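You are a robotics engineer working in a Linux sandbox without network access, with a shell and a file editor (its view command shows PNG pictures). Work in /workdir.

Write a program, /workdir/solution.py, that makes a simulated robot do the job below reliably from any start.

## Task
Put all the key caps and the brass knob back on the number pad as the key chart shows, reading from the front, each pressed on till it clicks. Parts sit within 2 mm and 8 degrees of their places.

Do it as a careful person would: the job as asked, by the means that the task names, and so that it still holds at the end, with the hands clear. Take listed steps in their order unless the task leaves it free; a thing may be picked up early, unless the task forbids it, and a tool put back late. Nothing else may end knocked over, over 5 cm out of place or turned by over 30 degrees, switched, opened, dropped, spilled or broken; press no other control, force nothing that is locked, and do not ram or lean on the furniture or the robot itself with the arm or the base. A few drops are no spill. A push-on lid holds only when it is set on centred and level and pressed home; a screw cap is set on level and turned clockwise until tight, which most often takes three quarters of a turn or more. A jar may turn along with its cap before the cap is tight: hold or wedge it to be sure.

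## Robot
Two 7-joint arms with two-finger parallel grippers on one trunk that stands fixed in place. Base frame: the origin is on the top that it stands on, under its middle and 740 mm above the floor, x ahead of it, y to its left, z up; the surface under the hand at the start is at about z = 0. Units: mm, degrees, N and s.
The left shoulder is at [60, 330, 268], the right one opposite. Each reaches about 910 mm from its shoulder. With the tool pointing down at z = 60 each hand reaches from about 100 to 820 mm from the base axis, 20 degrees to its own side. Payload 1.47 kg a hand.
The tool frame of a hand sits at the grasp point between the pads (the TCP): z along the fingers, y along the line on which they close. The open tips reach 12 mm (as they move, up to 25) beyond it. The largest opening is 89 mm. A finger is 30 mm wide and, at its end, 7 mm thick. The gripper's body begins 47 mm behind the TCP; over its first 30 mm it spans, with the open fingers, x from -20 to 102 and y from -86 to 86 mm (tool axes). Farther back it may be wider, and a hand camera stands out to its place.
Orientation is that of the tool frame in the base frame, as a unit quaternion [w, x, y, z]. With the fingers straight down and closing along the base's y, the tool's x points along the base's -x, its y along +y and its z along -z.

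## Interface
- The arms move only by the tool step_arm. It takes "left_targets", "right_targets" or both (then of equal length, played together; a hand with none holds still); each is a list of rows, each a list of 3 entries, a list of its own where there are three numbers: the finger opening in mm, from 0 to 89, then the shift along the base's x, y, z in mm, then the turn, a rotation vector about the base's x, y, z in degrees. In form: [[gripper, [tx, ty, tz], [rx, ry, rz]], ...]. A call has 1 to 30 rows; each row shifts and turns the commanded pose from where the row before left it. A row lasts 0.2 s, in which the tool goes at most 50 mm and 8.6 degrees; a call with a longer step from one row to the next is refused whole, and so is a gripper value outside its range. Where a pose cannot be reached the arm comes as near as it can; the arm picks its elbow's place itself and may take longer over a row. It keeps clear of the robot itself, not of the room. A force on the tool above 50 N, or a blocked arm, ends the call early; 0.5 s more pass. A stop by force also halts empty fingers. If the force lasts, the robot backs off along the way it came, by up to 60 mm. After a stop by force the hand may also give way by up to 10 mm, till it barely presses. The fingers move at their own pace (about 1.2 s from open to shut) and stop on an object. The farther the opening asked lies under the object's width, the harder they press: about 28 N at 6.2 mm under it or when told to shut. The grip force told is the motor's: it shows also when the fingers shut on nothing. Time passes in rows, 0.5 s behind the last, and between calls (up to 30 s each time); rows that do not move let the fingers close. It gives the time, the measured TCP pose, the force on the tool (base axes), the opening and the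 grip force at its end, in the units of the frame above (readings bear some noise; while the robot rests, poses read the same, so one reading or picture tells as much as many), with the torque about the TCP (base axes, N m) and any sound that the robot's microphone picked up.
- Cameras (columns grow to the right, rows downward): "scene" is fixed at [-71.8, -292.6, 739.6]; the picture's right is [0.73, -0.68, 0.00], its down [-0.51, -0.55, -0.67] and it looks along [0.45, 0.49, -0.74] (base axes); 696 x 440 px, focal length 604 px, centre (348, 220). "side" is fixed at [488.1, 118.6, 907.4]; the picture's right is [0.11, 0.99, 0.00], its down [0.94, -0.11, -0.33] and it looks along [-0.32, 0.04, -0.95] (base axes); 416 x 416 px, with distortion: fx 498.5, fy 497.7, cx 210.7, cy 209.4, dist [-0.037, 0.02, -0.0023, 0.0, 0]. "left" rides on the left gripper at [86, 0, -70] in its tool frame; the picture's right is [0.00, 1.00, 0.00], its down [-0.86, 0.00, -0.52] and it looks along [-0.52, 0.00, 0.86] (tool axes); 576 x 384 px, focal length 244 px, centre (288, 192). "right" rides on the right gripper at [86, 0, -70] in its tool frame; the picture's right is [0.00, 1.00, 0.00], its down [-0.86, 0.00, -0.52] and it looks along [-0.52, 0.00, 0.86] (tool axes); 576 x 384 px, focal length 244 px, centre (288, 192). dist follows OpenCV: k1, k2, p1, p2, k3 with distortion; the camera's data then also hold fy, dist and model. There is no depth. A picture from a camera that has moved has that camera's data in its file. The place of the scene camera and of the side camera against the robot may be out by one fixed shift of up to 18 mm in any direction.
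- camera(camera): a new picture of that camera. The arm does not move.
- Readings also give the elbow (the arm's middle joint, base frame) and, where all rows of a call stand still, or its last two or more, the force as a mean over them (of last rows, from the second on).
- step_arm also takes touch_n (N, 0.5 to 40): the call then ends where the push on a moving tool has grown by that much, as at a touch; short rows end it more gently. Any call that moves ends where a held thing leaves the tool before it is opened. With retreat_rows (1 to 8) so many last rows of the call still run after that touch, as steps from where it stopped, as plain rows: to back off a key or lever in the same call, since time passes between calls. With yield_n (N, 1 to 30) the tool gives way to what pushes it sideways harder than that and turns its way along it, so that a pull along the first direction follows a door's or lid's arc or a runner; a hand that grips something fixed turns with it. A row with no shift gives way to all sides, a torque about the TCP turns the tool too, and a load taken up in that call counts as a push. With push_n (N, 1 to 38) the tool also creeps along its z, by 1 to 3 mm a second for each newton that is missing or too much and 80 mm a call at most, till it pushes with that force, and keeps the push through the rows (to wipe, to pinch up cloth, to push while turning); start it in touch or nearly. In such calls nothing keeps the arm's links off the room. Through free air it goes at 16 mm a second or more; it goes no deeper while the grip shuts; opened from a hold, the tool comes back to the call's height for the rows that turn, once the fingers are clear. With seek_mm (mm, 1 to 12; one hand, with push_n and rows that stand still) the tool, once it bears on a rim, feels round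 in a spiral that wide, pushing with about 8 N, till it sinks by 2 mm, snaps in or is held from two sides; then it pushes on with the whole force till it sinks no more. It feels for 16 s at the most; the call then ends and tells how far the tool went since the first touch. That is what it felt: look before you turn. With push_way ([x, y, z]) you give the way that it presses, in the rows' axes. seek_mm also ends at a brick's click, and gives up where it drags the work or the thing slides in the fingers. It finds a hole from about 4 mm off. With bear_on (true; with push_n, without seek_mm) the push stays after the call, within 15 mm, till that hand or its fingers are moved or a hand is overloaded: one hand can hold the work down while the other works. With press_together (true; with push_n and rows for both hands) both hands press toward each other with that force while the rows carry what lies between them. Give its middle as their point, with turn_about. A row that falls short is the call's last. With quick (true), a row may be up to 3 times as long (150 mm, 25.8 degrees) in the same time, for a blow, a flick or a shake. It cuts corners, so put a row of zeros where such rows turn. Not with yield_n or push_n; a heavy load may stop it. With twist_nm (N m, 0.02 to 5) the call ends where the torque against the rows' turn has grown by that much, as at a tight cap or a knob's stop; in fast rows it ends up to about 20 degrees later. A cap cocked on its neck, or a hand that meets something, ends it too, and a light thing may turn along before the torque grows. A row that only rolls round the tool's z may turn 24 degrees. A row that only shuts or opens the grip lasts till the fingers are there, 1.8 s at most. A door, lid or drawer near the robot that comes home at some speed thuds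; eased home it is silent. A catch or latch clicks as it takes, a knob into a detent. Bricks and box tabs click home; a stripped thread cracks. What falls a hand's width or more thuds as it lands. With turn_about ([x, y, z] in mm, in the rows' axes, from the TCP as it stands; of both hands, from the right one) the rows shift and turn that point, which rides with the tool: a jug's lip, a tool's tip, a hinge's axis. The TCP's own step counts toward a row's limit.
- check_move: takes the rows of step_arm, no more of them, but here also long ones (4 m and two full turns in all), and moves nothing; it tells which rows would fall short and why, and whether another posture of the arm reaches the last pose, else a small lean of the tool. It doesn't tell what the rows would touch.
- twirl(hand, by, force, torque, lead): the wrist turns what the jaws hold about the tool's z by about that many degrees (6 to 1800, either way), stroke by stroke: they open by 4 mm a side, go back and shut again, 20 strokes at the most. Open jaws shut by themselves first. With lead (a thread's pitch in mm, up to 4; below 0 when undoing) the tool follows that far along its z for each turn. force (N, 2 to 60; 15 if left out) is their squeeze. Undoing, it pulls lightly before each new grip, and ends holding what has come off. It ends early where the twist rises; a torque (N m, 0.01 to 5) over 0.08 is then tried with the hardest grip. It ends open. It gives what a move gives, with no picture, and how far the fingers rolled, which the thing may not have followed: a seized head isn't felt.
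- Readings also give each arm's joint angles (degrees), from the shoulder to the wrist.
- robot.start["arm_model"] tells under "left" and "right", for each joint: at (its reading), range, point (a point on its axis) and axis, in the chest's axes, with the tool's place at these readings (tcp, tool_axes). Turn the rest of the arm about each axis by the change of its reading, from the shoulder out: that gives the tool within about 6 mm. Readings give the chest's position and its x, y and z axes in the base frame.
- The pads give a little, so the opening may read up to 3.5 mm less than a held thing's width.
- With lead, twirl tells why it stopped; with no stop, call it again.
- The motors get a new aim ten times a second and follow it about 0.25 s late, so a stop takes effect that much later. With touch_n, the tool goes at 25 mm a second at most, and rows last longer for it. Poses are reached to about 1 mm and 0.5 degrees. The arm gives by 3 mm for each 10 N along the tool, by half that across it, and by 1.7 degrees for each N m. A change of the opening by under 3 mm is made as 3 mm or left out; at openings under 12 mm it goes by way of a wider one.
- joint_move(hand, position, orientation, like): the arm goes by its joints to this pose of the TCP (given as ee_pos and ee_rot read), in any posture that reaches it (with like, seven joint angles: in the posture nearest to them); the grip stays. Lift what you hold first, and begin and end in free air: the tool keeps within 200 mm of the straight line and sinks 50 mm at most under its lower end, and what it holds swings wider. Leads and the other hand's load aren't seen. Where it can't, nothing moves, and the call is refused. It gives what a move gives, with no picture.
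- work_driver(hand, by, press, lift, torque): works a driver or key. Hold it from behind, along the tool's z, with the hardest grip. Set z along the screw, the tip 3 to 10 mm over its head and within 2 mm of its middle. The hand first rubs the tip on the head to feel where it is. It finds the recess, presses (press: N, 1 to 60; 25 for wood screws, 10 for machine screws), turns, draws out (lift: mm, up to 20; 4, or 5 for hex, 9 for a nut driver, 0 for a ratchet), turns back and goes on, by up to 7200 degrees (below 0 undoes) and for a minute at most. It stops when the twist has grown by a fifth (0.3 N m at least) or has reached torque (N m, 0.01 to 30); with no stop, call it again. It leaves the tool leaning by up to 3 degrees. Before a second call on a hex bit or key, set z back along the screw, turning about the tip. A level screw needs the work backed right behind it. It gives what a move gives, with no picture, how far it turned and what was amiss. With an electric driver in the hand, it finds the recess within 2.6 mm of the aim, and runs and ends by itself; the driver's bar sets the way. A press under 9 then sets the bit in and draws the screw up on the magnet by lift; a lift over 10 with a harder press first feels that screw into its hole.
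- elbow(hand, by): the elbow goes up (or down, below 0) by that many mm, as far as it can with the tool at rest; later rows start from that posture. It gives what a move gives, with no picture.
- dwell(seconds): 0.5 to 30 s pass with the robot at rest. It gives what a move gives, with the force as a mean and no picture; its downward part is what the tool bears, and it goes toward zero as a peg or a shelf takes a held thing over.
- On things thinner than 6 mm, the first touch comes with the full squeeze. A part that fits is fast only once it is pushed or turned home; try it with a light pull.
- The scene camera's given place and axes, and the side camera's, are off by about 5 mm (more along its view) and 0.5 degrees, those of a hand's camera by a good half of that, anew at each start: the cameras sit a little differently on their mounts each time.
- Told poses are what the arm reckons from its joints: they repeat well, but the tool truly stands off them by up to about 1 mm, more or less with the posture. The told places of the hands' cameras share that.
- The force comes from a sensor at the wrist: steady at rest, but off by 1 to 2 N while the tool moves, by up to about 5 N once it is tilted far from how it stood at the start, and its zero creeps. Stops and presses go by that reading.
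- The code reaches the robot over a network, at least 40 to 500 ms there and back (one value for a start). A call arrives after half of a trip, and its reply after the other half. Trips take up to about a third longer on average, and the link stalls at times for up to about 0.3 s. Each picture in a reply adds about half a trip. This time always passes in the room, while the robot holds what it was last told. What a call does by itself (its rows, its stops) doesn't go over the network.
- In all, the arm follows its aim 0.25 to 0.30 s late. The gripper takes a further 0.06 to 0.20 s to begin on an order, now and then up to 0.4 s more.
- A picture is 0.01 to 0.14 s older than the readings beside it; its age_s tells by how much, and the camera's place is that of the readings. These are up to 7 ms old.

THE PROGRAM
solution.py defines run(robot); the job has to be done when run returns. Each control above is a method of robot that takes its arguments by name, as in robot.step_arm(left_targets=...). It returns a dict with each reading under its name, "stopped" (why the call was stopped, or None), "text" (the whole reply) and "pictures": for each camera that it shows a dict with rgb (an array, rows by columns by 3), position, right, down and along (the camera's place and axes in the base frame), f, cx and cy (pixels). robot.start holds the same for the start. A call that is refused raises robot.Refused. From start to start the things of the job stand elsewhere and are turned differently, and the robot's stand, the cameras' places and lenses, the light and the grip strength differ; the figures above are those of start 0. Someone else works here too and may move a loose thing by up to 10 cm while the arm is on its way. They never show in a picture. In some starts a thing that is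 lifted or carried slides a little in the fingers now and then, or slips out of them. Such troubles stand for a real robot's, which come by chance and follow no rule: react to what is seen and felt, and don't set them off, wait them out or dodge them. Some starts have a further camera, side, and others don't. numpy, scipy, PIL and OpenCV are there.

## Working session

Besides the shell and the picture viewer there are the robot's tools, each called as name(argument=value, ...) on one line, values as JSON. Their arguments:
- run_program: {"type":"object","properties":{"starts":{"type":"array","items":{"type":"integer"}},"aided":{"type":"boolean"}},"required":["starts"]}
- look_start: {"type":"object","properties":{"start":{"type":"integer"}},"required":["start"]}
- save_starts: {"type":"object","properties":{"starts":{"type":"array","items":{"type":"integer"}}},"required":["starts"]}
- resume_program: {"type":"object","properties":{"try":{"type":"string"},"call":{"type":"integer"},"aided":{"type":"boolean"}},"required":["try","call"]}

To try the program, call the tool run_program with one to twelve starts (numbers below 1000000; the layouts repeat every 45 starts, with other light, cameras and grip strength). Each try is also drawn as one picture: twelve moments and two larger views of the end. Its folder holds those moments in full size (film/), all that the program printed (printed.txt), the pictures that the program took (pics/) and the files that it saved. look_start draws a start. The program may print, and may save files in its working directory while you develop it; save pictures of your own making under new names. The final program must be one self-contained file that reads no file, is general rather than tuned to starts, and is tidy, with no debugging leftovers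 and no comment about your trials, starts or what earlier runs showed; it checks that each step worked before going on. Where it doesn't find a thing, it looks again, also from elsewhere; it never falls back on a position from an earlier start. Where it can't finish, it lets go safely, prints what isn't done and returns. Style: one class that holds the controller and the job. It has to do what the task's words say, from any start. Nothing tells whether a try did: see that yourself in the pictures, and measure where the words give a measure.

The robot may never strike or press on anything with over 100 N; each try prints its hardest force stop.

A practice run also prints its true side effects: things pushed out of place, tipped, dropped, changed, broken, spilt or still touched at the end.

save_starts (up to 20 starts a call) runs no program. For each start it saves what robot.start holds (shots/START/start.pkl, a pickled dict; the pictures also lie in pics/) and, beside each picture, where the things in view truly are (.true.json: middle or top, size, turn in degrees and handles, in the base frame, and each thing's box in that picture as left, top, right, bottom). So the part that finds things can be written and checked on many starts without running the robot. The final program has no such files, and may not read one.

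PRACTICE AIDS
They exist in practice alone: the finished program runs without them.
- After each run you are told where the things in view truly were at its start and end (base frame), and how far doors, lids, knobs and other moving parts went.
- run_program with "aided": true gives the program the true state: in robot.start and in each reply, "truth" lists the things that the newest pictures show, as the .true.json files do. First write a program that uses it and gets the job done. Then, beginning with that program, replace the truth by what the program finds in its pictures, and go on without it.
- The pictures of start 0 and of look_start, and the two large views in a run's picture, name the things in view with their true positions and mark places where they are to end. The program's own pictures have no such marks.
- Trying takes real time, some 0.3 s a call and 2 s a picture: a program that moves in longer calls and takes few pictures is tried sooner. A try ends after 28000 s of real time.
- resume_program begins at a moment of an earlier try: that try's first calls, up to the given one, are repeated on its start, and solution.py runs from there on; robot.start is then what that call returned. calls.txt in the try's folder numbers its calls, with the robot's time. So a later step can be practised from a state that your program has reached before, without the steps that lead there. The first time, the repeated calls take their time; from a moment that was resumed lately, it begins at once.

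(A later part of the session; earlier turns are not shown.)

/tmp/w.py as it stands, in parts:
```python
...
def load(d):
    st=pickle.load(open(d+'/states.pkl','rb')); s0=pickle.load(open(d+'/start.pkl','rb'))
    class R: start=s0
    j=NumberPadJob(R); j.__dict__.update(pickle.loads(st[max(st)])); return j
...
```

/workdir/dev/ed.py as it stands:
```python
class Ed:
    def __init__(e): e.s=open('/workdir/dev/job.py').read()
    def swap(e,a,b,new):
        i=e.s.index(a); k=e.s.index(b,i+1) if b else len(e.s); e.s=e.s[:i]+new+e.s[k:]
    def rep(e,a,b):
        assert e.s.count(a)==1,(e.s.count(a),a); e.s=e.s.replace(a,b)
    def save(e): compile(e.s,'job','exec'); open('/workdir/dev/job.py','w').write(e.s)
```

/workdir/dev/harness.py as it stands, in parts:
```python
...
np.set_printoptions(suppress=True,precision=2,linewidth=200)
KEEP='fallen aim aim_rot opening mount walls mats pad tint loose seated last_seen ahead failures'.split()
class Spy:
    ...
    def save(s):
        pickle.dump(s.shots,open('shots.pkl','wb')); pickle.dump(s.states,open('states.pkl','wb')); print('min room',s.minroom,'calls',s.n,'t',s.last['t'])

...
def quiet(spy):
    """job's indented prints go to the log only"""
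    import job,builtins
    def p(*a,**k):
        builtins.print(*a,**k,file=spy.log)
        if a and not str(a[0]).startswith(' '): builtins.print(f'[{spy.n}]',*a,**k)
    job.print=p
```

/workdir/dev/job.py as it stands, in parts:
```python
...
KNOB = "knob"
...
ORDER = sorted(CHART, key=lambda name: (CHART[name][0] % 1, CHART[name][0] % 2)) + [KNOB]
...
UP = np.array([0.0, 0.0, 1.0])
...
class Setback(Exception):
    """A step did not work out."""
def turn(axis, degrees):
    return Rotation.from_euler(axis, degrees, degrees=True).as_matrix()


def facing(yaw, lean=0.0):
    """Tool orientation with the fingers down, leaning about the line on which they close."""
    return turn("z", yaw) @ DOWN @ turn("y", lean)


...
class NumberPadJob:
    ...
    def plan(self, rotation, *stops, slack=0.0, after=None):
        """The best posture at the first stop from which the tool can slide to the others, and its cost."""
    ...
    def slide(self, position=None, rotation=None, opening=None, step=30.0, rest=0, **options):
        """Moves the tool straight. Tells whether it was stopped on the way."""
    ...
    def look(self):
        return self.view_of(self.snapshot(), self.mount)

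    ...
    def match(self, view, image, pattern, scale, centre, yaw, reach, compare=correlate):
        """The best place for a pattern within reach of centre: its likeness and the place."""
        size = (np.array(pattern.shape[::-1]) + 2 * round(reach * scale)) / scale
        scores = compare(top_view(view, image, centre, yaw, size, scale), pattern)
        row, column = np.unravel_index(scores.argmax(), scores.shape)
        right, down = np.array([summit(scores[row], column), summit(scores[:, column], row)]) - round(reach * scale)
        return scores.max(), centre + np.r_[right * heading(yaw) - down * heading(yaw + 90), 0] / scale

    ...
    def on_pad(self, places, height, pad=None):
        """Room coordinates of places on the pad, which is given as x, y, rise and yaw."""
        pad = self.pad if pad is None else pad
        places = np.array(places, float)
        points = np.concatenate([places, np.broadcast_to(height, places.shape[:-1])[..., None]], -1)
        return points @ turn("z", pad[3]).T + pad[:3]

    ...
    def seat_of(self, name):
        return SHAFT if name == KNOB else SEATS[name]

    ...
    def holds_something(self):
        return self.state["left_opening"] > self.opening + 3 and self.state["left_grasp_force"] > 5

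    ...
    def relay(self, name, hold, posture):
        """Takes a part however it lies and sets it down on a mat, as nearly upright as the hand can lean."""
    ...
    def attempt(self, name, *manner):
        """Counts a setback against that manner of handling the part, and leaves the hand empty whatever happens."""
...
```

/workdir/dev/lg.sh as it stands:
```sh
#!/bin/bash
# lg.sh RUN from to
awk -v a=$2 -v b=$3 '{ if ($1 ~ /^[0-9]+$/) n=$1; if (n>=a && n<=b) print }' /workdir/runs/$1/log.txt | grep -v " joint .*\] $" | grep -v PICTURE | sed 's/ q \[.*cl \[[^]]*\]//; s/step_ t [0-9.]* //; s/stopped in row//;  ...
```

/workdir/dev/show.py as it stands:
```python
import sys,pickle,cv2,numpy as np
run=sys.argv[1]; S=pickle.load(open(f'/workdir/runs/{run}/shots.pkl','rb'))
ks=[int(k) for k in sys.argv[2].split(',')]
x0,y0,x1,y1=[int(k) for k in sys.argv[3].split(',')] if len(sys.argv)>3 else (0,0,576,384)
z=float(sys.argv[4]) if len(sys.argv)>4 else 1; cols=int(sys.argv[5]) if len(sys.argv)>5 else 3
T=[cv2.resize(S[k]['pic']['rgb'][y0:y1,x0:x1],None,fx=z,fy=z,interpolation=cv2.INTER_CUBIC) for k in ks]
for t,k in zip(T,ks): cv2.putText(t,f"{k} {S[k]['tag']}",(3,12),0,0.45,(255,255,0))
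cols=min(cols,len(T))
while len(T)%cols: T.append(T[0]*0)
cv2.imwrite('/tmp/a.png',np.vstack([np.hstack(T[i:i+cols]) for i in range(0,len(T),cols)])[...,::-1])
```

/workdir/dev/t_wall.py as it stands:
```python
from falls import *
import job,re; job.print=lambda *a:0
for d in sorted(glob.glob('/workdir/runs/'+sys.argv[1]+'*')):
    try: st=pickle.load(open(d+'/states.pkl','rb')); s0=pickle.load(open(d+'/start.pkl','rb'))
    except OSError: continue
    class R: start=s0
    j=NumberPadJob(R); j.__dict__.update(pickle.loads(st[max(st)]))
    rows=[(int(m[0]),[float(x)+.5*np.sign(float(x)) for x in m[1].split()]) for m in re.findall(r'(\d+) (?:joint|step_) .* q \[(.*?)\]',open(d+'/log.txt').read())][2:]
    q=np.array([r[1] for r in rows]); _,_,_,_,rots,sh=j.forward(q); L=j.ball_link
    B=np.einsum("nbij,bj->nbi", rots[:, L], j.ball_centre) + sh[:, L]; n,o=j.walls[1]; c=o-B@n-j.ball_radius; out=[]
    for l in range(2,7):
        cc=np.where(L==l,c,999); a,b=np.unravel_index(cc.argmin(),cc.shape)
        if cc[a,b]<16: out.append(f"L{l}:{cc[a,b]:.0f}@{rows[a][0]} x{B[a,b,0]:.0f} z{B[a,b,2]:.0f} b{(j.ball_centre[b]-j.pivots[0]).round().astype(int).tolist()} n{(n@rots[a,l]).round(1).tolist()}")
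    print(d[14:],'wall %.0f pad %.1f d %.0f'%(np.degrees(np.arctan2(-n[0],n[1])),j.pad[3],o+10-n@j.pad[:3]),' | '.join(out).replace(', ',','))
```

View /tmp/a.png

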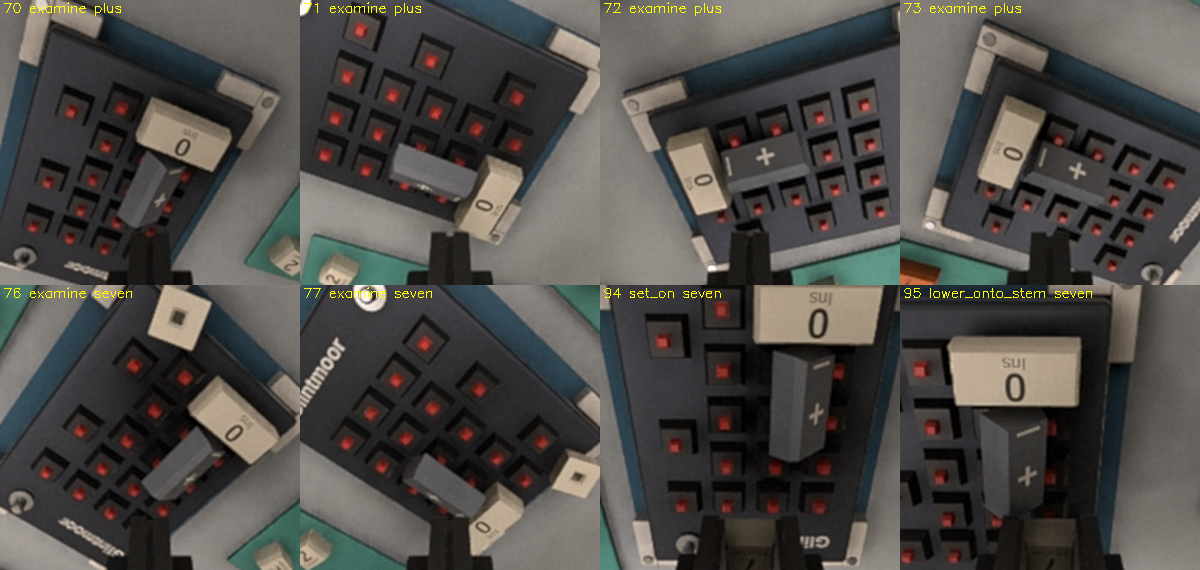

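```bash
cd /workdir && grep PICTURE runs/033_start97/log.txt | awk '$1>395 && $1<520 {print $1,$3}' | tr '\n' ';'; bash dev/lg.sh 033_start97 436 470 | cut -c1-120 | grep -v "^[0-9]* joint"; python - <<'E'
import pickle
S=pickle.load(open('/workdir/runs/033_start97/shots.pkl','rb'))
ks=[k for k,s in enumerate(S) if 420<s['n']<480]
print(ks)
for k in ks[::4]: print([t for t in S[k]['truth'] if 'enter' in t['name']])
import os; os.system('python dev/show.py 033_start97 %s 208,100,368,240 1.9 4'%','.join(map(str,ks[:8])))
E
```

```text
396 82;399 83;401 84;403 85;405 86;407 87;409 88;411 89;414 90;444 91;446 92;448 93;450 94;478 95;480 96;482 97;484 98;512 99;514 100;516 101;518 102;436 [316.9, 334.0, 43.8] F [-0.2, 0.9, -0.1] op 36.8 21.9 
437 [316.3, 334.1, 32.0] F [-0.4, 1.2, 0.7] op 36.8 21.8 [' 15 : touch']
438 [316.3, 334.1, 31.9] F [-0.4, 1.0, 0.0] op 47.2 0.0 
439 [316.9, 334.2, 104.8] F [0.0, 1.0, -0.2] op 47.2 0.0 
443 [321.7, 357.0, 105.3] F [-0.3, 0.7, -0.2] op 0.0 22.8 
   enter sought [316. 351.] 0.56 ([316.1, 349.3, 12.3], [-0.05, 1.0, -0.03]) False
   enter hold [-87.   0. 316. 349.  36.  44.  37.  45.] 2.28
452 [315.7, 349.7, 104.9] F [-0.2, 0.9, 0.0] op 44.1 0.0 
453 [316.0, 349.2, 53.8] F [-0.4, 0.9, 0.3] op 44.1 0.0 
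454 [316.0, 349.1, 35.2] F [-0.3, 0.7, 0.2] op 44.1 0.0 
455 [316.1, 349.1, 35.3] F [-0.2, 0.7, 0.4] op 36.8 21.9 
456 [316.1, 349.1, 35.3] F [-0.3, 0.7, 0.4] op 36.8 21.6 
457 [316.1, 349.0, 37.7] F [-0.3, 0.7, 0.2] op 36.8 21.7 
   pull 0.2
458 [315.6, 349.0, 39.8] F [-0.4, 1.0, 0.1] op 36.8 21.8 
   pull 0.3
459 [316.1, 349.1, 105.1] F [-0.3, 0.7, -0.1] op 36.8 21.7 
470 [316.7, 334.1, 43.6] F [-0.4, 0.8, 0.5] op 36.8 22.0 
[91, 92, 93, 94, 95]
[{'name': 'enter key cap', 'centre': [316.0, 349.0, 13.0], 'size': [18.0, 37.0, 12.0], 'yaw': -87.0, 'tilt': 93, 'foot_top_z': [3.0, 22.0]}]
[{'name': 'enter key cap', 'centre': [315.0, 370.0, 10.0], 'size': [18.0, 37.0, 12.0], 'yaw': -87.0, 'tilt': 180, 'foot_top_z': [4.0, 16.0]}]
```

View /tmp/a.png

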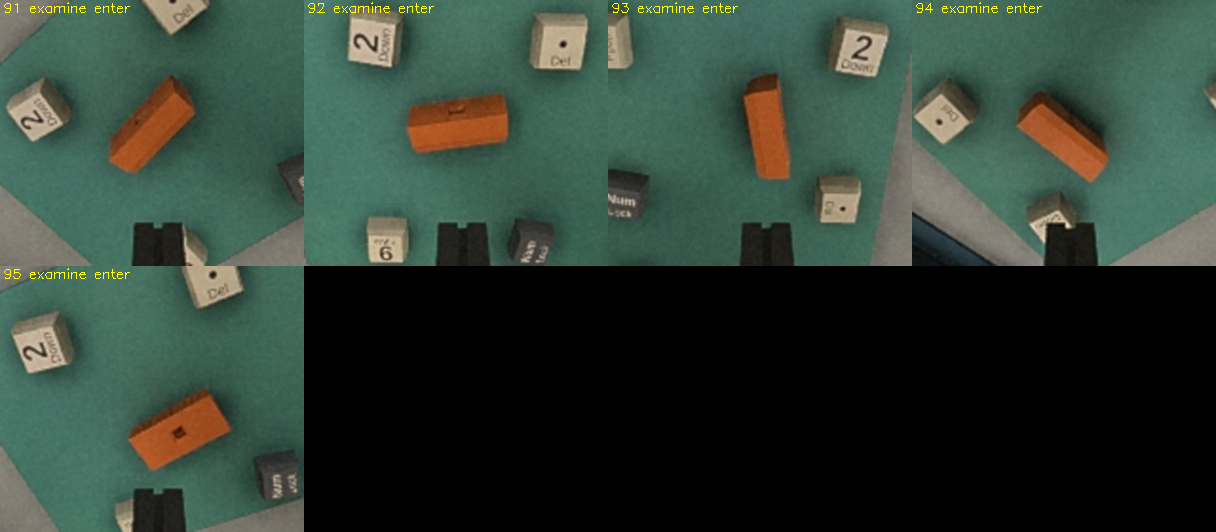

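```bash
cd /workdir/dev && cat > /tmp/e.py <<'E'
import sys; sys.path.insert(0,'/workdir/dev')
from ed import Ed
e=Ed()
e.rep("if abs(line[2]) > 0.62:","if abs(line[2]) > 0.75:")
e.swap('''            topples = np.degrees(''','''            options = []
            for offset in (0, -4''','''            cost = np.interp(tilt, *TILT_COSTS) + 3 * line[2] ** 2 + abs(lean) / 50 + opening / 50
            cost += 2 * (abs(line[2]) > 0.62) + 2 * self.failures[name, round(yaw % 360 / 45), lean]
''')
e.rep('''# Most force on a part''','''# The cost of letting a part go at a tilt: it settles upright, rolls on over its side, stays on it or ends upside down.
TILT_COSTS = (0, 25, 35, 44, 75, 88, 116, 130), (0, 0.2, 0.8, 4, 4, 2.5, 2.6, 5)
# Most force on a part''')
e.rep('''                ways.append((cost + 3 * hemmed_in, posture, rotation, low))
''','''                if lean:
                    cost += min(2, self.plan(facing(yaw, 40 if lean < 0 else -20), low, after=posture)[0])
                ways.append((cost + 3 * hemmed_in, posture, rotation, low))
''')
e.rep('''"""Sets the held part down on a clear, easily reached spot of a mat, square to the pad."""''',
'''"""Sets the held part down on a clear spot of a mat, where the hand can also lean the other way to take it."""''')
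e.rep('''            with self.attempt(name, round(hold.yaw % 360 / 45), hold.lean):
                self.relay(name, hold, posture)
''','''            with self.attempt(name, round(hold.yaw % 360 / 45), hold.lean):
                self.relay(name, hold, posture)
''')
e.rep('''        """Counts a setback against that manner of handling the part, and leaves the hand empty whatever happens."""
        try:
''','''        """Weighs against that manner of handling the part, more so after a setback, and leaves the hand empty."""
        self.failures[(name, *manner)] += 0.25
        try:
''')
e.rep("self.failures[(name, *manner)] += 1","self.failures[(name, *manner)] += 0.75")
e.s=e.s.replace("self.failures","self.tried")
e.rep('''        tried = []
        for spot in spots[ranks[clutter[ranks] < 25]]:
            if any(np.linalg.norm(spot - other) < 20 for other in tried):
                continue
            tried.append(spot)
''','''        passed = []
        for spot in spots[ranks[clutter[ranks] < 25]]:
            if any(np.linalg.norm(spot - other) < 20 for other in passed):
                continue
            passed.append(spot)
''')
e.save()
E
python /tmp/e.py && python lint.py; sed -i "s/ahead failures'/ahead tried'/" harness.py
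cat > /tmp/h.py <<'E'
import sys; sys.path.insert(0,'/workdir/dev')
from falls import *
import re
# outcome of every relay on record: planned release tilt -> next tilt
out=[]
for d in sorted(glob.glob('/workdir/runs/03*')):
    last={}; pend={}
    for l in open(d+'/log.txt'):
        m=re.match(r'\s+(\w+) sought .* ([\d.]+) \(\[(.*?)\], \[(.*?)\]\)',l)
        if m and float(m[2])>0.2:
            up=np.array(eval(m[4])); 
            if m[1] in pend: out.append((*pend.pop(m[1]),round(np.degrees(np.arccos(np.clip(up[2],-1,1))))))
            last[m[1]]=up,np.array(eval(m[3]))
        m=re.match(r'\s+(\w+) hold \[(.*?)\]',l)
        if m and m[1] in last:
            h=np.array(m[2].split(),float); up=last[m[1]][0]@facing(h[0],h[1]); w=facing(0,h[7])@up
            pend[m[1]]=(round(np.degrees(np.arccos(np.clip(w[2],-1,1)))),m[1],int(h[6]))
        m=re.match(r'(\w+): ',l)
        if m: pend.pop(m[1],None)
print(' '.join(f'{t}:{n[:3]}{w}>{r}' for t,n,w,r in sorted(out) if t>20))
E
python /tmp/h.py
```

```text
undefined attrs set() unused {'run'}
undefined set() unused {'run', 'PITCH'}
lines 1528 long [971, 1076, 1222]
22:zer18>0 23:fou18>0 28:two18>0 29:sev18>0 29:six18>0 34:kno20>0 35:tim18>0 37:eig18>0 37:tim18>0 37:two18>0 38:div18>0 38:div18>0 38:div18>0 38:fiv18>0 38:loc18>0 38:loc18>0 38:nin18>94 38:six18>0 38:thr18>0 38:zer37>0 39:kno20>0 39:kno20>0 39:nin18>0 39:nin18>180 39:plu37>0 39:sev18>0 40:nin18>0 43:zer18>0 47:ent37>180 47:ent37>180 48:ent37>180 89:two18>92 94:nin12>95 109:loc18>93 113:eig18>92 113:plu37>94 114:ent37>92 114:loc18>93 115:div18>93 115:fiv18>93 115:sev18>94 116:div18>93 116:ent37>93 116:kno20>89 116:nin18>94 116:sev18>93 116:thr18>92 116:zer37>93 118:ent37>92 121:tim12>92 135:plu18>180
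```

```bash
cd /workdir/dev && sed -i 's/^TILT_COSTS = .*/TILT_COSTS = (0, 29, 40, 46, 75, 88, 121, 130), (0, 0.2, 0.9, 4, 4, 2.5, 2.6, 5)/' job.py && cat > drv_rec2.py <<'E'
import sys,pickle
sys.path.insert(0,'/workdir/dev')
from job import *
from harness import Spy,quiet
def run(robot):
    spy=Spy(robot); j=spy.job=NumberPadJob(spy); quiet(spy); pickle.dump(robot.start,open('start.pkl','wb'))
    rng=np.random.default_rng(int(abs(robot.start['left_ee_pos'][0])*10+robot.start['pictures']['left']['rgb'].sum()))
    drops=set(map(str,rng.choice(ORDER[7:],4,False))); go=j.go_to_pad
    def go_to_pad(name,yaws):
        go(name,yaws)
        if name in drops and j.holds_something():
            drops.remove(name); seat=j.on_pad(j.seat_of(name),80)
            j.slide(j.aim+rng.uniform(0,1)*(seat-j.aim)+UP*rng.choice([0,25])); j.slide(opening=j.state['left_opening']+8,rest=3)
            j.look(); t=[t for t in spy.shots[-1]['truth'] if t['name'].startswith(name) or name==KNOB and 'knob' in t['name']]
            raise Setback(f"DROP {t and (((t[0]['centre']-j.pad[:3])@turn('z',j.pad[3])).round().tolist(),t[0]['tilt'])}")
    j.go_to_pad=go_to_pad
    try: j.run()
    finally: spy.save()
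E
cp drv_rec2.py ../solution.py; python lint.py
```

```text
undefined attrs set() unused {'run'}
undefined set() unused {'PITCH', 'run'}
lines 1528 long [971, 1076, 1222]
```

run_program(starts=[136,139,142,147,149,156,160,166], aided=true)

```text
start 136: the program crashed; ended at 2581 s after 1341 calls; force stops 0; side effects: none; picture: runs/034_start136/film.png
truly, at the start (base frame, mm): brass knob middle [227.0, 149.0, 12.0], turned 94.0 degrees; lock key cap middle [284.0, 574.0, 10.0], turned -106.0 degrees; divide key cap middle [289.0, 200.0, 10.0], turned -92.0 degrees; times key cap middle [341.0, 523.0, 10.0], turned -82.0 degrees; minus key cap middle [355.0, 205.0, 10.0], turned -81.0 degrees; seven key cap middle [293.0, 154.0, 10.0], turned -176.0 degrees; eight key cap middle [359.0, 159.0, 10.0], turned 4.0 degrees; nine key cap middle [335.0, 569.0, 10.0], turned 8.0 degrees; plus key cap middle [204.0, 549.0, 10.0], turned -82.0 degrees; four key cap middle [211.0, 504.0, 10.0], turned -76.0 degrees; five key cap middle [224.0, 195.0, 10.0], turned -76.0 degrees; six key cap middle [276.0, 513.0, 10.0], turned -70.0 degrees; one key cap middle [286.0, 246.0, 10.0], turned -78.0 degrees; two key cap middle [348.0, 477.0, 10.0], turned -90.0 degrees; three key cap middle [345.0, 268.0, 10.0], turned 3.0 degrees; enter key cap middle [220.0, 241.0, 10.0], turned -86.0 degrees
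truly, at the end (base frame, mm): brass knob middle [333.0, 323.0, 30.0], turned 106.0 degrees; lock key cap middle [301.0, 378.0, 31.0], turned -85.0 degrees; divide key cap middle [303.0, 359.0, 31.0], turned -86.0 degrees; times key cap middle [304.0, 340.0, 31.0], turned -85.0 degrees; minus key cap middle [306.0, 321.0, 31.0], turned -89.0 degrees; seven key cap middle [282.0, 376.0, 31.0], turned -86.0 degrees; eight key cap middle [284.0, 357.0, 31.0], turned -86.0 degrees; nine key cap middle [285.0, 338.0, 31.0], turned -86.0 degrees; plus key cap middle [277.0, 319.0, 31.0], turned -88.0 degrees; four key cap middle [263.0, 375.0, 31.0], turned -85.0 degrees; five key cap middle [265.0, 356.0, 31.0], turned -86.0 degrees; six key cap middle [266.0, 337.0, 31.0], turned -86.0 degrees; one key cap middle [244.0, 374.0, 31.0], turned -86.0 degrees; two key cap middle [246.0, 355.0, 31.0], turned -86.0 degrees; three key cap middle [105.0, 232.0, 9.0], turned -108.0 degrees; enter key cap middle [239.0, 316.0, 31.0], turned -85.0 degrees
.0, 32.0], 0)
[636] three: DROP ([-168.0, -101.0, 9.0], 93)
[909] knob: DROP ([43.0, -7.0, 45.0], 0)
[1001] zero: what the fingers took is not loose
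min room 9 calls 1337 t 2575.1
Traceback (most recent call last):
  File "solution.py", line 17, in run
    try: j.run()
         ~~~~~^^
  File "/workdir/dev/job.py", line 1510, in run
    self.refit_all()
    ~~~~~~~~~~~~~~^^
  File "/workdir/dev/job.py", line 1473, in refit_all
    if name in self.seated or not self.refit(name, may_move_it=lap > 0):
                                  ~~~~~~~~~~^^^^^^^^^^^^^^^^^^^^^^^^^^^
  File "/workdir/dev/job.py", line 1439, in refit
    pose = not grip and (may_move_it or name not in self.loose) and self.seek(name)
                                                                    ~~~~~~~~~^^^^^^
  File "/workdir/dev/job.py", line 1073, in seek
    score, centre, axes = self.examine(name, spot, 110)
                          ~~~~~~~~~~~~^^^^^^^^^^^^^^^^^
  File "/workdir/dev/job.py", line 1056, in examine
    views = self.look_round(spot)
  File "/workdir/dev/job.py", line 1049, in look_round
    if self.face(spot, (yaw, yaw - 25, yaw + 25), beyond=8):
       ~~~~~~~~~^^^^^^^^^^^^^^^^^^^^^^^^^^^^^^^^^^^^^^^^^^^
  File "/workdir/dev/job.py", line 517, in face
    if cost < 3 and self.try_travel(*pose):
                    ~~~~~~~~~~~~~~~^^^^^^^
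  File "/workdir/dev/job.py", line 472, in try_travel
    if len(stages) > 1 and all(map(self.swing_to, stages[1:-1])) and self.swing_to(posture, position, rotation):
                                                                     ~~~~~~~~~~~~~^^^^^^^^^^^^^^^^^^^^^^^^^^^^^
  File "/workdir/dev/job.py", line 450, in swing_to
    self.state = self.robot.joint_move(hand="left", position=position.tolist(),
                 ~~~~~~~~~~~~~~~~~~~~~^^^^^^^^^^^^^^^^^^^^^^^^^^^^^^^^^^^^^^^^^
  File "/workdir/dev/harness.py", line 15, in call
    if s.n>2000 or s.last['t']>3000 or len(s.shots)>330: raise RuntimeError('watchdog')
                                                         ^^^^^^^^^^^^^^^^^^^^^^^^^^^^^^
RuntimeError: watchdog

start 139: the program ran to its end; ended at 1384 s after 890 calls; force stops 0; side effects: none; picture: runs/034_start139/film.png
truly, at the start (base frame, mm): brass knob middle [268.0, 82.0, 12.0], turned 95.0 degrees; lock key cap middle [245.0, 477.0, 10.0], turned -90.0 degrees; divide key cap middle [330.0, 133.0, 10.0], turned -91.0 degrees; times key cap middle [318.0, 443.0, 10.0], turned -80.0 degrees; minus key cap middle [396.0, 139.0, 10.0], turned -80.0 degrees; seven key cap middle [334.0, 87.0, 10.0], turned -175.0 degrees; eight key cap middle [399.0, 93.0, 10.0], turned 5.0 degrees; nine key cap middle [314.0, 503.0, 10.0], turned 167.0 degrees; plus key cap middle [180.0, 465.0, 10.0], turned -80.0 degrees; four key cap middle [188.0, 420.0, 10.0], turned -74.0 degrees; five key cap middle [264.0, 128.0, 10.0], turned -75.0 degrees; six key cap middle [253.0, 431.0, 10.0], turned -68.0 degrees; one key cap middle [326.0, 179.0, 10.0], turned -77.0 degrees; two key cap middle [326.0, 398.0, 10.0], turned -88.0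 degrees; three key cap middle [379.0, 197.0, 10.0], turned -84.0 degrees; enter key cap middle [268.0, 186.0, 10.0], turned 115.0 degrees
truly, at the end (base frame, mm): brass knob middle [374.0, 256.0, 30.0], turned 128.0 degrees; lock key cap middle [343.0, 311.0, 31.0], turned -86.0 degrees; divide key cap middle [344.0, 292.0, 31.0], turned -86.0 degrees; times key cap middle [346.0, 273.0, 31.0], turned -87.0 degrees; minus key cap middle [347.0, 254.0, 31.0], turned -85.0 degrees; seven key cap middle [324.0, 309.0, 31.0], turned -85.0 degrees; eight key cap middle [325.0, 290.0, 31.0], turned -85.0 degrees; nine key cap middle [327.0, 271.0, 31.0], turned -85.0 degrees; plus key cap middle [319.0, 251.0, 31.0], turned -85.0 degrees; four key cap middle [305.0, 308.0, 31.0], turned -86.0 degrees; five key cap middle [306.0, 289.0, 31.0], turned -88.0 degrees; six key cap middle [308.0, 270.0, 31.0], turned -86.0 degrees; one key cap middle [286.0, 306.0, 31.0], turned -85.0 degrees; two key cap middle [287.0, 287.0, 31.0], turned -84.0 degrees; three key cap middle [289.0, 268.0, 31.0], turned -85.0 degrees; enter key cap middle [281.0, 248.0, 31.0], turned -85.0 degrees
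[90] divide: it does not lie as it was seen
[304] zero: DROP []
[453] eight: DROP ([19.0, -18.0, 31.0], 134)
[472] eight: stopped in row 2 (left hand): the held thing left the tool; the commanded pose is now the measured one
[606] one: DROP ([21.0, 8.0, 43.0], 0)
[760] plus: DROP ([34.0, -2.0, 43.0], 0)
[889] All the key caps and the knob are on the pad, and each has clicked.
min room 7 calls 889 t 1383.8

start 142: the program ran to its end; ended at 2447 s after 1369 calls; force stops 0; side effects: none; picture: runs/034_start142/film.png
truly, at the start (base frame, mm): brass knob middle [237.0, 13.0, 12.0], turned 92.0 degrees; lock key cap middle [288.0, 414.0, 10.0], turned -107.0 degrees; divide key cap middle [301.0, 61.0, 10.0], turned -94.0 degrees; times key cap middle [348.0, 360.0, 10.0], turned -97.0 degrees; minus key cap middle [367.0, 64.0, 10.0], turned -83.0 degrees; seven key cap middle [303.0, 16.0, 10.0], turned -178.0 degrees; eight key cap middle [359.0, 30.0, 10.0], turned 82.0 degrees; nine key cap middle [354.0, 406.0, 10.0], turned -7.0 degrees; plus key cap middle [223.0, 422.0, 10.0], turned -97.0 degrees; four key cap middle [217.0, 376.0, 10.0], turned -91.0 degrees; five key cap middle [235.0, 59.0, 10.0], turned -78.0 degrees; six key cap middle [283.0, 368.0, 10.0], turned -85.0 degrees; one key cap middle [299.0, 107.0, 10.0], turned -80.0 degrees; two key cap middle [342.0, 314.0, 10.0], turned -105.0 degrees; three key cap middle [365.0, 110.0, 10.0], turned -100.0 degrees; enter key cap middle [233.0, 105.0, 10.0], turned -88.0 degrees
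truly, at the end (base frame, mm): brass knob middle [350.0, 183.0, 30.0], turned -112.0 degrees; lock key cap middle [321.0, 239.0, 31.0], turned -87.0 degrees; divide key cap middle [322.0, 220.0, 31.0], turned -88.0 degrees; times key cap middle [323.0, 201.0, 31.0], turned -89.0 degrees; minus key cap middle [323.0, 182.0, 31.0], turned -91.0 degrees; seven key cap middle [302.0, 238.0, 31.0], turned -88.0 degrees; eight key cap middle [303.0, 219.0, 31.0], turned -88.0 degrees; nine key cap middle [304.0, 200.0, 31.0], turned -87.0 degrees; plus key cap middle [295.0, 181.0, 31.0], turned -89.0 degrees; four key cap middle [283.0, 237.0, 32.0], turned -87.0 degrees; five key cap middle [284.0, 218.0, 31.0], turned -88.0 degrees; six key cap middle [284.0, 199.0, 31.0], turned -88.0 degrees; one key cap middle [264.0, 237.0, 31.0], turned -88.0 degrees; two key cap middle [265.0, 217.0, 31.0], turned -89.0 degrees; three key cap middle [265.0, 198.0, 31.0], turned -88.0 degrees; enter key cap middle [257.0, 179.0, 31.0], turned -89.0 degrees
[281] dot: nothing was felt below the fingers
[332] dot: DROP []
[507] eight: DROP ([-13.0, 71.0, 6.0], 180)
[664] nine: it did not stay on its stem
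[747] two: DROP ([137.0, -22.0, 9.0], 93)
[920] knob: DROP ([41.0, -10.0, 45.0], 0)
[976] knob: nothing was felt below the fingers
[1225] plus: it did not go onto its stem
[1288] plus: it did not go onto its stem
[1365] All the key caps and the knob are on the pad, and each has clicked.
min room 14 calls 1365 t 2447.0

start 147: the program ran to its end; ended at 2587 s after 1191 calls; force stops 0; side effects: none; picture: runs/034_start147/film.png
truly, at the start (base frame, mm): brass knob middle [236.0, 59.0, 12.0], turned 93.0 degrees; lock key cap middle [250.0, 456.0, 10.0], turned -89.0 degrees; divide key cap middle [300.0, 109.0, 10.0], turned -93.0 degrees; times key cap middle [324.0, 423.0, 10.0], turned -79.0 degrees; minus key cap middle [366.0, 112.0, 10.0], turned -82.0 degrees; seven key cap middle [291.0, 48.0, 10.0], turned -30.0 degrees; eight key cap middle [368.0, 66.0, 10.0], turned 3.0 degrees; nine key cap middle [318.0, 459.0, 10.0], turned 81.0 degrees; plus key cap middle [186.0, 443.0, 10.0], turned -79.0 degrees; four key cap middle [194.0, 398.0, 10.0], turned -73.0 degrees; five key cap middle [234.0, 105.0, 10.0], turned -77.0 degrees; six key cap middle [259.0, 410.0, 10.0], turned -67.0 degrees; one key cap middle [297.0, 155.0, 10.0], turned -79.0 degrees; two key cap middle [333.0, 378.0, 10.0], turned -87.0 degrees; three key cap middle [363.0, 158.0, 10.0], turned -99.0 degrees; enter key cap middle [232.0, 151.0, 10.0], turned -87.0 degrees
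truly, at the end (base frame, mm): brass knob middle [346.0, 229.0, 30.0], turned 125.0 degrees; lock key cap middle [317.0, 285.0, 31.0], turned -88.0 degrees; divide key cap middle [318.0, 266.0, 31.0], turned -88.0 degrees; times key cap middle [318.0, 247.0, 31.0], turned -88.0 degrees; minus key cap middle [319.0, 228.0, 31.0], turned -89.0 degrees; seven key cap middle [298.0, 284.0, 31.0], turned -87.0 degrees; eight key cap middle [298.0, 265.0, 31.0], turned -87.0 degrees; nine key cap middle [299.0, 246.0, 31.0], turned -88.0 degrees; plus key cap middle [291.0, 227.0, 31.0], turned -88.0 degrees; four key cap middle [279.0, 283.0, 31.0], turned -87.0 degrees; five key cap middle [279.0, 264.0, 31.0], turned -85.0 degrees; six key cap middle [280.0, 245.0, 31.0], turned -88.0 degrees; one key cap middle [260.0, 282.0, 31.0], turned -92.0 degrees; two key cap middle [260.0, 263.0, 31.0], turned -88.0 degrees; three key cap middle [261.0, 244.0, 31.0], turned -88.0 degrees; enter key cap middle [253.0, 225.0, 31.0], turned -87.0 degrees
[307] zero: DROP []
[335] zero: nothing was felt below the fingers
[367] zero: stopped in row 3 (left hand): the held thing left the tool; the commanded pose is now the measured one
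[453] dot: DROP []
[641] two: DROP ([19.0, -28.0, 30.0], 128)
!! 696 ['the left forearm leant on something, up to 35 N', 'hardest press of base, trunk or arm so far: 34 N', 'stops so far: 1', 'stopped (left hand): the arm was blocked (forearm on something outside)']
[696] two: stopped (left hand): the arm was blocked (forearm on something outside); the commanded pose is now the measured one
[818] enter: DROP ([-7.0, -27.0, 33.0], 94)
[832] enter: stopped in row 3 (left hand): the held thing left the tool; the commanded pose is now the measured one
[833] enter: stopped in row 2 (left hand): the held thing left the tool; the commanded pose is now the measured one
[848] enter: stopped in row 3 (left hand): the held thing left the tool; the commanded pose is now the measured one
[849] enter: stopped in row 2 (left hand): the held thing left the tool; the commanded pose is now the measured one
[982] nine: stopped (left hand): the held thing left the tool; the commanded pose is now the measured one
[1191] All the key caps and the knob are on the pad, and each has clicked.
min room -12 calls 1191 t 2587.0

start 149: the program ran to its end; ended at 1705 s after 1013 calls; force stops 0; side effects: none; picture: runs/034_start149/film.png
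truly, at the start (base frame, mm): brass knob middle [198.0, 258.0, 12.0], turned 99.0 degrees; lock key cap middle [149.0, 652.0, 10.0], turned -103.0 degrees; divide key cap middle [256.0, 314.0, 10.0], turned -87.0 degrees; times key cap middle [210.0, 622.0, 10.0], turned -81.0 degrees; minus key cap middle [321.0, 324.0, 10.0], turned -76.0 degrees; seven key cap middle [263.0, 268.0, 10.0], turned -171.0 degrees; eight key cap middle [328.0, 278.0, 10.0], turned 9.0 degrees; nine key cap middle [203.0, 667.0, 10.0], turned 9.0 degrees; plus key cap middle [73.0, 647.0, 10.0], turned -81.0 degrees; four key cap middle [80.0, 602.0, 10.0], turned -75.0 degrees; five key cap middle [191.0, 304.0, 10.0], turned -71.0 degrees; six key cap middle [152.0, 604.0, 10.0], turned 117.0 degrees; one key cap middle [249.0, 359.0, 10.0], turned -73.0 degrees; two key cap middle [237.0, 575.0, 10.0], turned -97.0 degrees; three key cap middle [314.0, 369.0, 10.0], turned -93.0 degrees; enter key cap middle [184.0, 349.0, 10.0], turned -81.0 degrees
truly, at the end (base frame, mm): brass knob middle [305.0, 437.0, 30.0], turned -148.0 degrees; lock key cap middle [271.0, 490.0, 31.0], turned -83.0 degrees; divide key cap middle [274.0, 471.0, 31.0], turned -82.0 degrees; times key cap middle [276.0, 452.0, 31.0], turned -82.0 degrees; minus key cap middle [278.0, 433.0, 31.0], turned -84.0 degrees; seven key cap middle [252.0, 488.0, 31.0], turned -83.0 degrees; eight key cap middle [255.0, 469.0, 31.0], turned -81.0 degrees; nine key cap middle [257.0, 450.0, 31.0], turned -83.0 degrees; plus key cap middle [250.0, 430.0, 31.0], turned -83.0 degrees; four key cap middle [233.0, 485.0, 31.0], turned -82.0 degrees; five key cap middle [236.0, 466.0, 31.0], turned -83.0 degrees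; six key cap middle [238.0, 447.0, 31.0], turned -82.0 degrees; one key cap middle [214.0, 483.0, 31.0], turned -84.0 degrees; two key cap middle [217.0, 464.0, 31.0], turned -83.0 degrees; three key cap middle [219.0, 445.0, 31.0], turned -84.0 degrees; enter key cap middle [212.0, 425.0, 31.0], turned -81.0 degrees
[306] zero: DROP []
[374] dot: DROP []
[530] eight: DROP ([20.0, -83.0, 10.0], 180)
[787] knob: DROP ([35.0, 0.0, 45.0], 0)
[1013] All the key caps and the knob are on the pad, and each has clicked.
min room 24 calls 1013 t 1704.8

start 156: the program crashed; ended at 2940 s after 1284 calls; force stops 0; side effects: none; picture: runs/034_start156/film.png
truly, at the start (base frame, mm): brass knob middle [279.0, -14.0, 12.0], turned 87.0 degrees; lock key cap middle [363.0, 403.0, 10.0], turned -102.0 degrees; divide key cap middle [347.0, 29.0, 10.0], turned -99.0 degrees; times key cap middle [427.0, 354.0, 10.0], turned -92.0 degrees; minus key cap middle [413.0, 26.0, 10.0], turned -88.0 degrees; seven key cap middle [334.0, -11.0, 10.0], turned -103.0 degrees; eight key cap middle [411.0, -20.0, 10.0], turned -3.0 degrees; nine key cap middle [429.0, 400.0, 10.0], turned -2.0 degrees; plus key cap middle [316.0, 398.0, 10.0], turned -85.0 degrees; four key cap middle [295.0, 360.0, 10.0], turned -86.0 degrees; five key cap middle [281.0, 32.0, 10.0], turned -83.0 degrees; six key cap middle [361.0, 357.0, 10.0], turned -80.0 degrees; one key cap middle [349.0, 75.0, 10.0], turned -85.0 degrees; two key cap middle [425.0, 308.0, 10.0], turned -100.0 degrees; three key cap middle [415.0, 72.0, 10.0], turned -105.0 degrees; enter key cap middle [283.0, 78.0, 10.0], turned -93.0 degrees
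truly, at the end (base frame, mm): brass knob middle [279.0, -14.0, 12.0], turned 87.0 degrees; lock key cap middle [370.0, 202.0, 31.0], turned -93.0 degrees; divide key cap middle [369.0, 183.0, 31.0], turned -93.0 degrees; times key cap middle [368.0, 164.0, 31.0], turned -94.0 degrees; minus key cap middle [367.0, 145.0, 31.0], turned -94.0 degrees; seven key cap middle [351.0, 203.0, 31.0], turned -90.0 degrees; eight key cap middle [350.0, 184.0, 31.0], turned -93.0 degrees; nine key cap middle [349.0, 165.0, 31.0], turned -93.0 degrees; plus key cap middle [305.0, 178.0, 43.0], turned -86.0 degrees; four key cap middle [332.0, 204.0, 31.0], turned -93.0 degrees; five key cap middle [331.0, 185.0, 31.0], turned -94.0 degrees; six key cap middle [330.0, 166.0, 31.0], turned -93.0 degrees; one key cap middle [313.0, 205.0, 31.0], turned -93.0 degrees; two key cap middle [312.0, 186.0, 31.0], turned -93.0 degrees; three key cap middle [311.0, 167.0, 31.0], turned -93.0 degrees; enter key cap middle [283.0, 78.0, 10.0], turned -93.0 degrees
 it
[857] three: the fingers did not get down beside it
[881] three: the fingers shut on nothing
[1146] plus: DROP ([-25.0, 1.0, 43.0], 0)
min room 9 calls 1284 t 2932.7
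Traceback (most recent call last):
  File "solution.py", line 17, in run
    try: j.run()
         ~~~~~^^
  File "/workdir/dev/job.py", line 1510, in run
    self.refit_all()
    ~~~~~~~~~~~~~~^^
  File "/workdir/dev/job.py", line 1473, in refit_all
    if name in self.seated or not self.refit(name, may_move_it=lap > 0):
                                  ~~~~~~~~~~^^^^^^^^^^^^^^^^^^^^^^^^^^^
  File "/workdir/dev/job.py", line 1439, in refit
    pose = not grip and (may_move_it or name not in self.loose) and self.seek(name)
                                                                    ~~~~~~~~~^^^^^^
  File "/workdir/dev/job.py", line 1075, in seek
    score, centre, axes = self.examine(name, centre[:2], 24)
                          ~~~~~~~~~~~~^^^^^^^^^^^^^^^^^^^^^^
  File "/workdir/dev/job.py", line 1056, in examine
    views = self.look_round(spot)
  File "/workdir/dev/job.py", line 1049, in look_round
    if self.face(spot, (yaw, yaw - 25, yaw + 25), beyond=8):
       ~~~~~~~~~^^^^^^^^^^^^^^^^^^^^^^^^^^^^^^^^^^^^^^^^^^^
  File "/workdir/dev/job.py", line 517, in face
    if cost < 3 and self.try_travel(*pose):
                    ~~~~~~~~~~~~~~~^^^^^^^
  File "/workdir/dev/job.py", line 472, in try_travel
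    if len(stages) > 1 and all(map(self.swing_to, stages[1:-1])) and self.swing_to(posture, position, rotation):
                                                                     ~~~~~~~~~~~~~^^^^^^^^^^^^^^^^^^^^^^^^^^^^^
  File "/workdir/dev/job.py", line 450, in swing_to
    self.state = self.robot.joint_move(hand="left", position=position.tolist(),
                 ~~~~~~~~~~~~~~~~~~~~~^^^^^^^^^^^^^^^^^^^^^^^^^^^^^^^^^^^^^^^^^
  File "/workdir/dev/harness.py", line 15, in call
    if s.n>2000 or s.last['t']>3000 or len(s.shots)>330: raise RuntimeError('watchdog')
                                                         ^^^^^^^^^^^^^^^^^^^^^^^^^^^^^^
RuntimeError: watchdog

start 160: the program ran to its end; ended at 1748 s after 1015 calls; force stops 0; side effects: none; picture: runs/034_start160/film.png
truly, at the start (base frame, mm): brass knob middle [233.0, 305.0, 12.0], turned 92.0 degrees; lock key cap middle [181.0, 698.0, 10.0], turned 45.0 degrees; divide key cap middle [297.0, 354.0, 10.0], turned -94.0 degrees; times key cap middle [250.0, 645.0, 10.0], turned -86.0 degrees; minus key cap middle [363.0, 356.0, 10.0], turned -83.0 degrees; seven key cap middle [299.0, 308.0, 10.0], turned -178.0 degrees; eight key cap middle [375.0, 296.0, 10.0], turned -155.0 degrees; nine key cap middle [246.0, 691.0, 10.0], turned 4.0 degrees; plus key cap middle [115.0, 682.0, 10.0], turned -86.0 degrees; four key cap middle [118.0, 636.0, 10.0], turned -80.0 degrees; five key cap middle [231.0, 351.0, 10.0], turned -78.0 degrees; six key cap middle [184.0, 641.0, 10.0], turned -74.0 degrees; one key cap middle [295.0, 400.0, 10.0], turned -80.0 degrees; two key cap middle [253.0, 599.0, 10.0], turned -94.0 degrees; three key cap middle [361.0, 402.0,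 10.0], turned -100.0 degrees; enter key cap middle [229.0, 397.0, 10.0], turned -88.0 degrees
truly, at the end (base frame, mm): brass knob middle [345.0, 475.0, 30.0], turned 115.0 degrees; lock key cap middle [315.0, 531.0, 31.0], turned -87.0 degrees; divide key cap middle [316.0, 512.0, 31.0], turned -87.0 degrees; times key cap middle [317.0, 493.0, 31.0], turned -88.0 degrees; minus key cap middle [318.0, 474.0, 31.0], turned -86.0 degrees; seven key cap middle [296.0, 530.0, 31.0], turned -87.0 degrees; eight key cap middle [297.0, 511.0, 31.0], turned -88.0 degrees; nine key cap middle [298.0, 492.0, 31.0], turned -88.0 degrees; plus key cap middle [289.0, 472.0, 31.0], turned -88.0 degrees; four key cap middle [277.0, 529.0, 31.0], turned -87.0 degrees; five key cap middle [278.0, 510.0, 31.0], turned -86.0 degrees; six key cap middle [279.0, 491.0, 31.0], turned -88.0 degrees; one key cap middle [258.0, 528.0, 31.0], turned -86.0 degrees; two key cap middle [259.0, 509.0, 31.0], turned -87.0 degrees; three key cap middle [260.0, 490.0, 31.0], turned -88.0 degrees; enter key cap middle [251.0, 471.0, 31.0], turned -84.0 degrees
[320] dot: DROP []
[413] seven: it did not stay on its stem
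[517] eight: DROP ([20.0, -0.0, 33.0], 97)
[639] nine: DROP ([23.0, -24.0, 31.0], 76)
[836] enter: nothing was felt below the fingers
[909] knob: DROP ([125.0, 24.0, 8.0], 180)
[1015] All the key caps and the knob are on the pad, and each has clicked.
min room 15 calls 1015 t 1747.6

start 166: the program ran to its end; ended at 1901 s after 1022 calls; force stops 0; side effects: none; picture: runs/034_start166/film.png
truly, at the start (base frame, mm): brass knob middle [218.0, 306.0, 12.0], turned 92.0 degrees; lock key cap middle [186.0, 696.0, 10.0], turned -93.0 degrees; divide key cap middle [283.0, 354.0, 10.0], turned -94.0 degrees; times key cap middle [257.0, 659.0, 10.0], turned -83.0 degrees; minus key cap middle [349.0, 356.0, 10.0], turned -83.0 degrees; seven key cap middle [284.0, 308.0, 10.0], turned -178.0 degrees; eight key cap middle [350.0, 310.0, 10.0], turned 2.0 degrees; nine key cap middle [251.0, 704.0, 10.0], turned 7.0 degrees; plus key cap middle [120.0, 688.0, 10.0], turned -83.0 degrees; four key cap middle [126.0, 642.0, 10.0], turned -77.0 degrees; five key cap middle [217.0, 352.0, 10.0], turned -78.0 degrees; six key cap middle [192.0, 650.0, 10.0], turned -71.0 degrees; one key cap middle [291.0, 401.0, 10.0], turned 1.0 degrees; two key cap middle [263.0, 613.0, 10.0], turned -91.0 degrees; three key cap middle [329.0, 394.0, 10.0], turned 94.0 degrees; enter key cap middle [215.0, 398.0, 10.0], turned -88.0 degrees
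truly, at the end (base frame, mm): brass knob middle [345.0, 475.0, 30.0], turned -128.0 degrees; lock key cap middle [318.0, 532.0, 31.0], turned -90.0 degrees; divide key cap middle [318.0, 513.0, 31.0], turned -90.0 degrees; times key cap middle [318.0, 494.0, 31.0], turned -88.0 degrees; minus key cap middle [318.0, 475.0, 31.0], turned -90.0 degrees; seven key cap middle [299.0, 532.0, 31.0], turned -89.0 degrees; eight key cap middle [299.0, 513.0, 31.0], turned -89.0 degrees; nine key cap middle [299.0, 494.0, 31.0], turned -89.0 degrees; plus key cap middle [290.0, 474.0, 31.0], turned -90.0 degrees; four key cap middle [280.0, 532.0, 31.0], turned -90.0 degrees; five key cap middle [280.0, 512.0, 31.0], turned -90.0 degrees; six key cap middle [280.0, 493.0, 31.0], turned -90.0 degrees; one key cap middle [261.0, 531.0, 31.0], turned -89.0 degrees; two key cap middle [261.0, 512.0, 31.0], turned -91.0 degrees; three key cap middle [261.0, 493.0, 31.0], turned -90.0 degrees; enter key cap middle [252.0, 474.0, 31.0], turned -90.0 degrees
[293] zero: DROP []
[390] seven: DROP ([20.0, -2.0, 37.0], 86)
[558] one: DROP ([5.0, 16.0, 43.0], 0)
[956] knob: DROP ([41.0, 6.0, 45.0], 0)
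[1022] All the key caps and the knob are on the pad, and each has clicked.
min room 14 calls 1022 t 1900.5
```

```bash
cd /workdir; awk '$1>=690 && $1<=698' runs/034_start147/log.txt | sed 's/F \[[^]]*\]//; s/ t [0-9.]*//' | cut -c1-125; (cd dev; python t_wall.py 034_ | cut -c1-200); echo; grep -E "(three|zero) (sought|hold)|^(three|zero):" runs/034_start136/log.txt | cut -c1-110 | awk 'NR<=32'
```

```text
690 step_ [290.0, 140.3, 34.0]  op 24.9 0.0 q [143 -20 -99 148 -41  54  -7]  cl [104 166  31   9] 
691 step_ [290.1, 140.3, 34.0]  op 18.1 16.5 q [143 -20 -99 148 -41  54  -7]  cl [104 166  31   9] 
692 step_ [290.1, 140.3, 34.0]  op 18.1 16.9 q [143 -20 -99 148 -41  54  -7]  cl [104 166  31   9] 
693 step_ [290.0, 140.2, 36.5]  op 18.1 16.6 q [142 -20 -97 148 -41  54  -7]  cl [104 166  32  11] 
694 step_ [290.1, 140.2, 39.0]  op 18.1 16.8 q [141 -20 -96 148 -41  54  -7]  cl [103 166  32  13] 
695 step_ [289.5, 140.2, 104.4]  op 18.1 16.6 q [119 -26 -70 145 -37  68  -9]  cl [ 61 179  35  79] 
696 joint [288.6, 146.1, 101.3]  op 18.1 16.9 q [ 85 -32 -50 160 -33  47 -53] 92 cl [-12 109  20  75] ['the left forearm lean
697 joint [338.2, 129.3, 102.0]  op 18.1 16.7 q [ 85 -25 -51 157 -42  36 -58] 2 cl [ 17 117  23  75] ['hardest press of base,
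698 joint [375.2, 107.9, 106.5]  op 18.1 16.9 q [ 87 -18 -55 155 -53  26 -62] 2 cl [ 45 126  25  79] ['hardest press of base,
034_start136 wall 5 pad 4.2 d 325 L6:9@1184 x353 z181 b[-189,0,806] n[-0.7,-0.7,0.0]
034_start139 wall 5 pad 4.4 d 326 L3:8@748 x58 z490 b[-25,64,400] n[-0.5,0.9,-0.0]
034_start142 wall 2 pad 2.0 d 328 L6:16@1131 x182 z283 b[-189,0,806] n[-0.9,-0.5,-0.0]
034_start147 wall 4 pad 2.6 d 326 L3:-13@696 x135 z501 b[52,77,293] n[0.3,0.7,-0.7]
034_start149 wall 7 pad 7.6 d 328 
034_start156 wall -3 pad -3.1 d 327 L5:13@218 x326 z291 b[-25,-28,636] n[0.8,-0.6,-0.0]
034_start160 wall 2 pad 2.5 d 327 
034_start166 wall 1 pad 0.3 d 329 L6:8@633 x321 z162 b[-101,52,830] n[0.5,0.8,0.0]

zero: DROP []
   zero sought [252. 374.] 0.38 ([266.2, 345.9, 31.0], [0.03, -0.0, 1.0]) False
   zero hold [-86.   0. 266. 346.  56.  25.  18.   0.] 0.63
zero: what the fingers took is not loose
   zero sought [266. 346.] 0.33 ([265.4, 346.1, 30.2], [0.02, 0.02, 1.0]) False
   zero hold [-266.    0.  265.  346.   56.   25.   18.    0.] 0.68
zero: what the fingers took is not loose
   zero sought [265. 347.] 0.3 ([263.9, 365.5, 30.4], [-0.03, 0.0, 1.0]) False
   zero hold [-86.  40. 266. 341.  60.  25.  18.  40.] 6.59
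zero: what the fingers took is not loose
   zero sought [265. 357.] 0.33 ([263.7, 365.4, 30.4], [0.03, 0.01, 1.0]) False
   zero hold None inf
three: DROP ([-168.0, -101.0, 9.0], 93)
   three sought [264. 315.] 0.05 ([260.5, 375.3, 40.6], [0.05, -0.9, 0.43]) False
   three sought [289. 202.] 0.04 ([180.2, 95.7, 10.0], [0.71, 0.03, -0.7]) False
   three sought [241. 478.] 0.01 ([267.7, 378.5, 41.6], [-0.05, 0.8, -0.59]) False
   three sought [385. 274.] 0.05 ([286.7, 338.7, 45.6], [-1.0, -0.02, 0.04]) False
   three sought [169. 250.] -inf False False
   three sought [337. 406.] -0.08 False False
   three sought [169. 382.] -inf False False
   three sought [349. 526.] -0.2 False False
   three sought [193. 130.] -inf False False
   three sought [397. 154.] -0.01 False False
   three sought [157. 562.] -0.07 False False
   three sought [445. 454.] 0.07 ([508.1, 528.9, 14.6], [0.68, -0.55, -0.5]) False
   three sought [301.  82.] 0.09 ([393.0, -15.5, 19.0], [0.64, 0.06, -0.76]) False
   three sought [ 85. 466.] -inf False False
   three sought [265. 610.] -inf False False
   three sought [397. 634.] -inf False False
   zero sought [264. 365.] 0.29 ([244.8, 363.6, 30.4], [0.03, -0.0, 1.0]) False
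   zero hold [  4.  30. 249. 364.  58.  44.  37.  30.] 2.69
zero: what the fingers took is not loose
```

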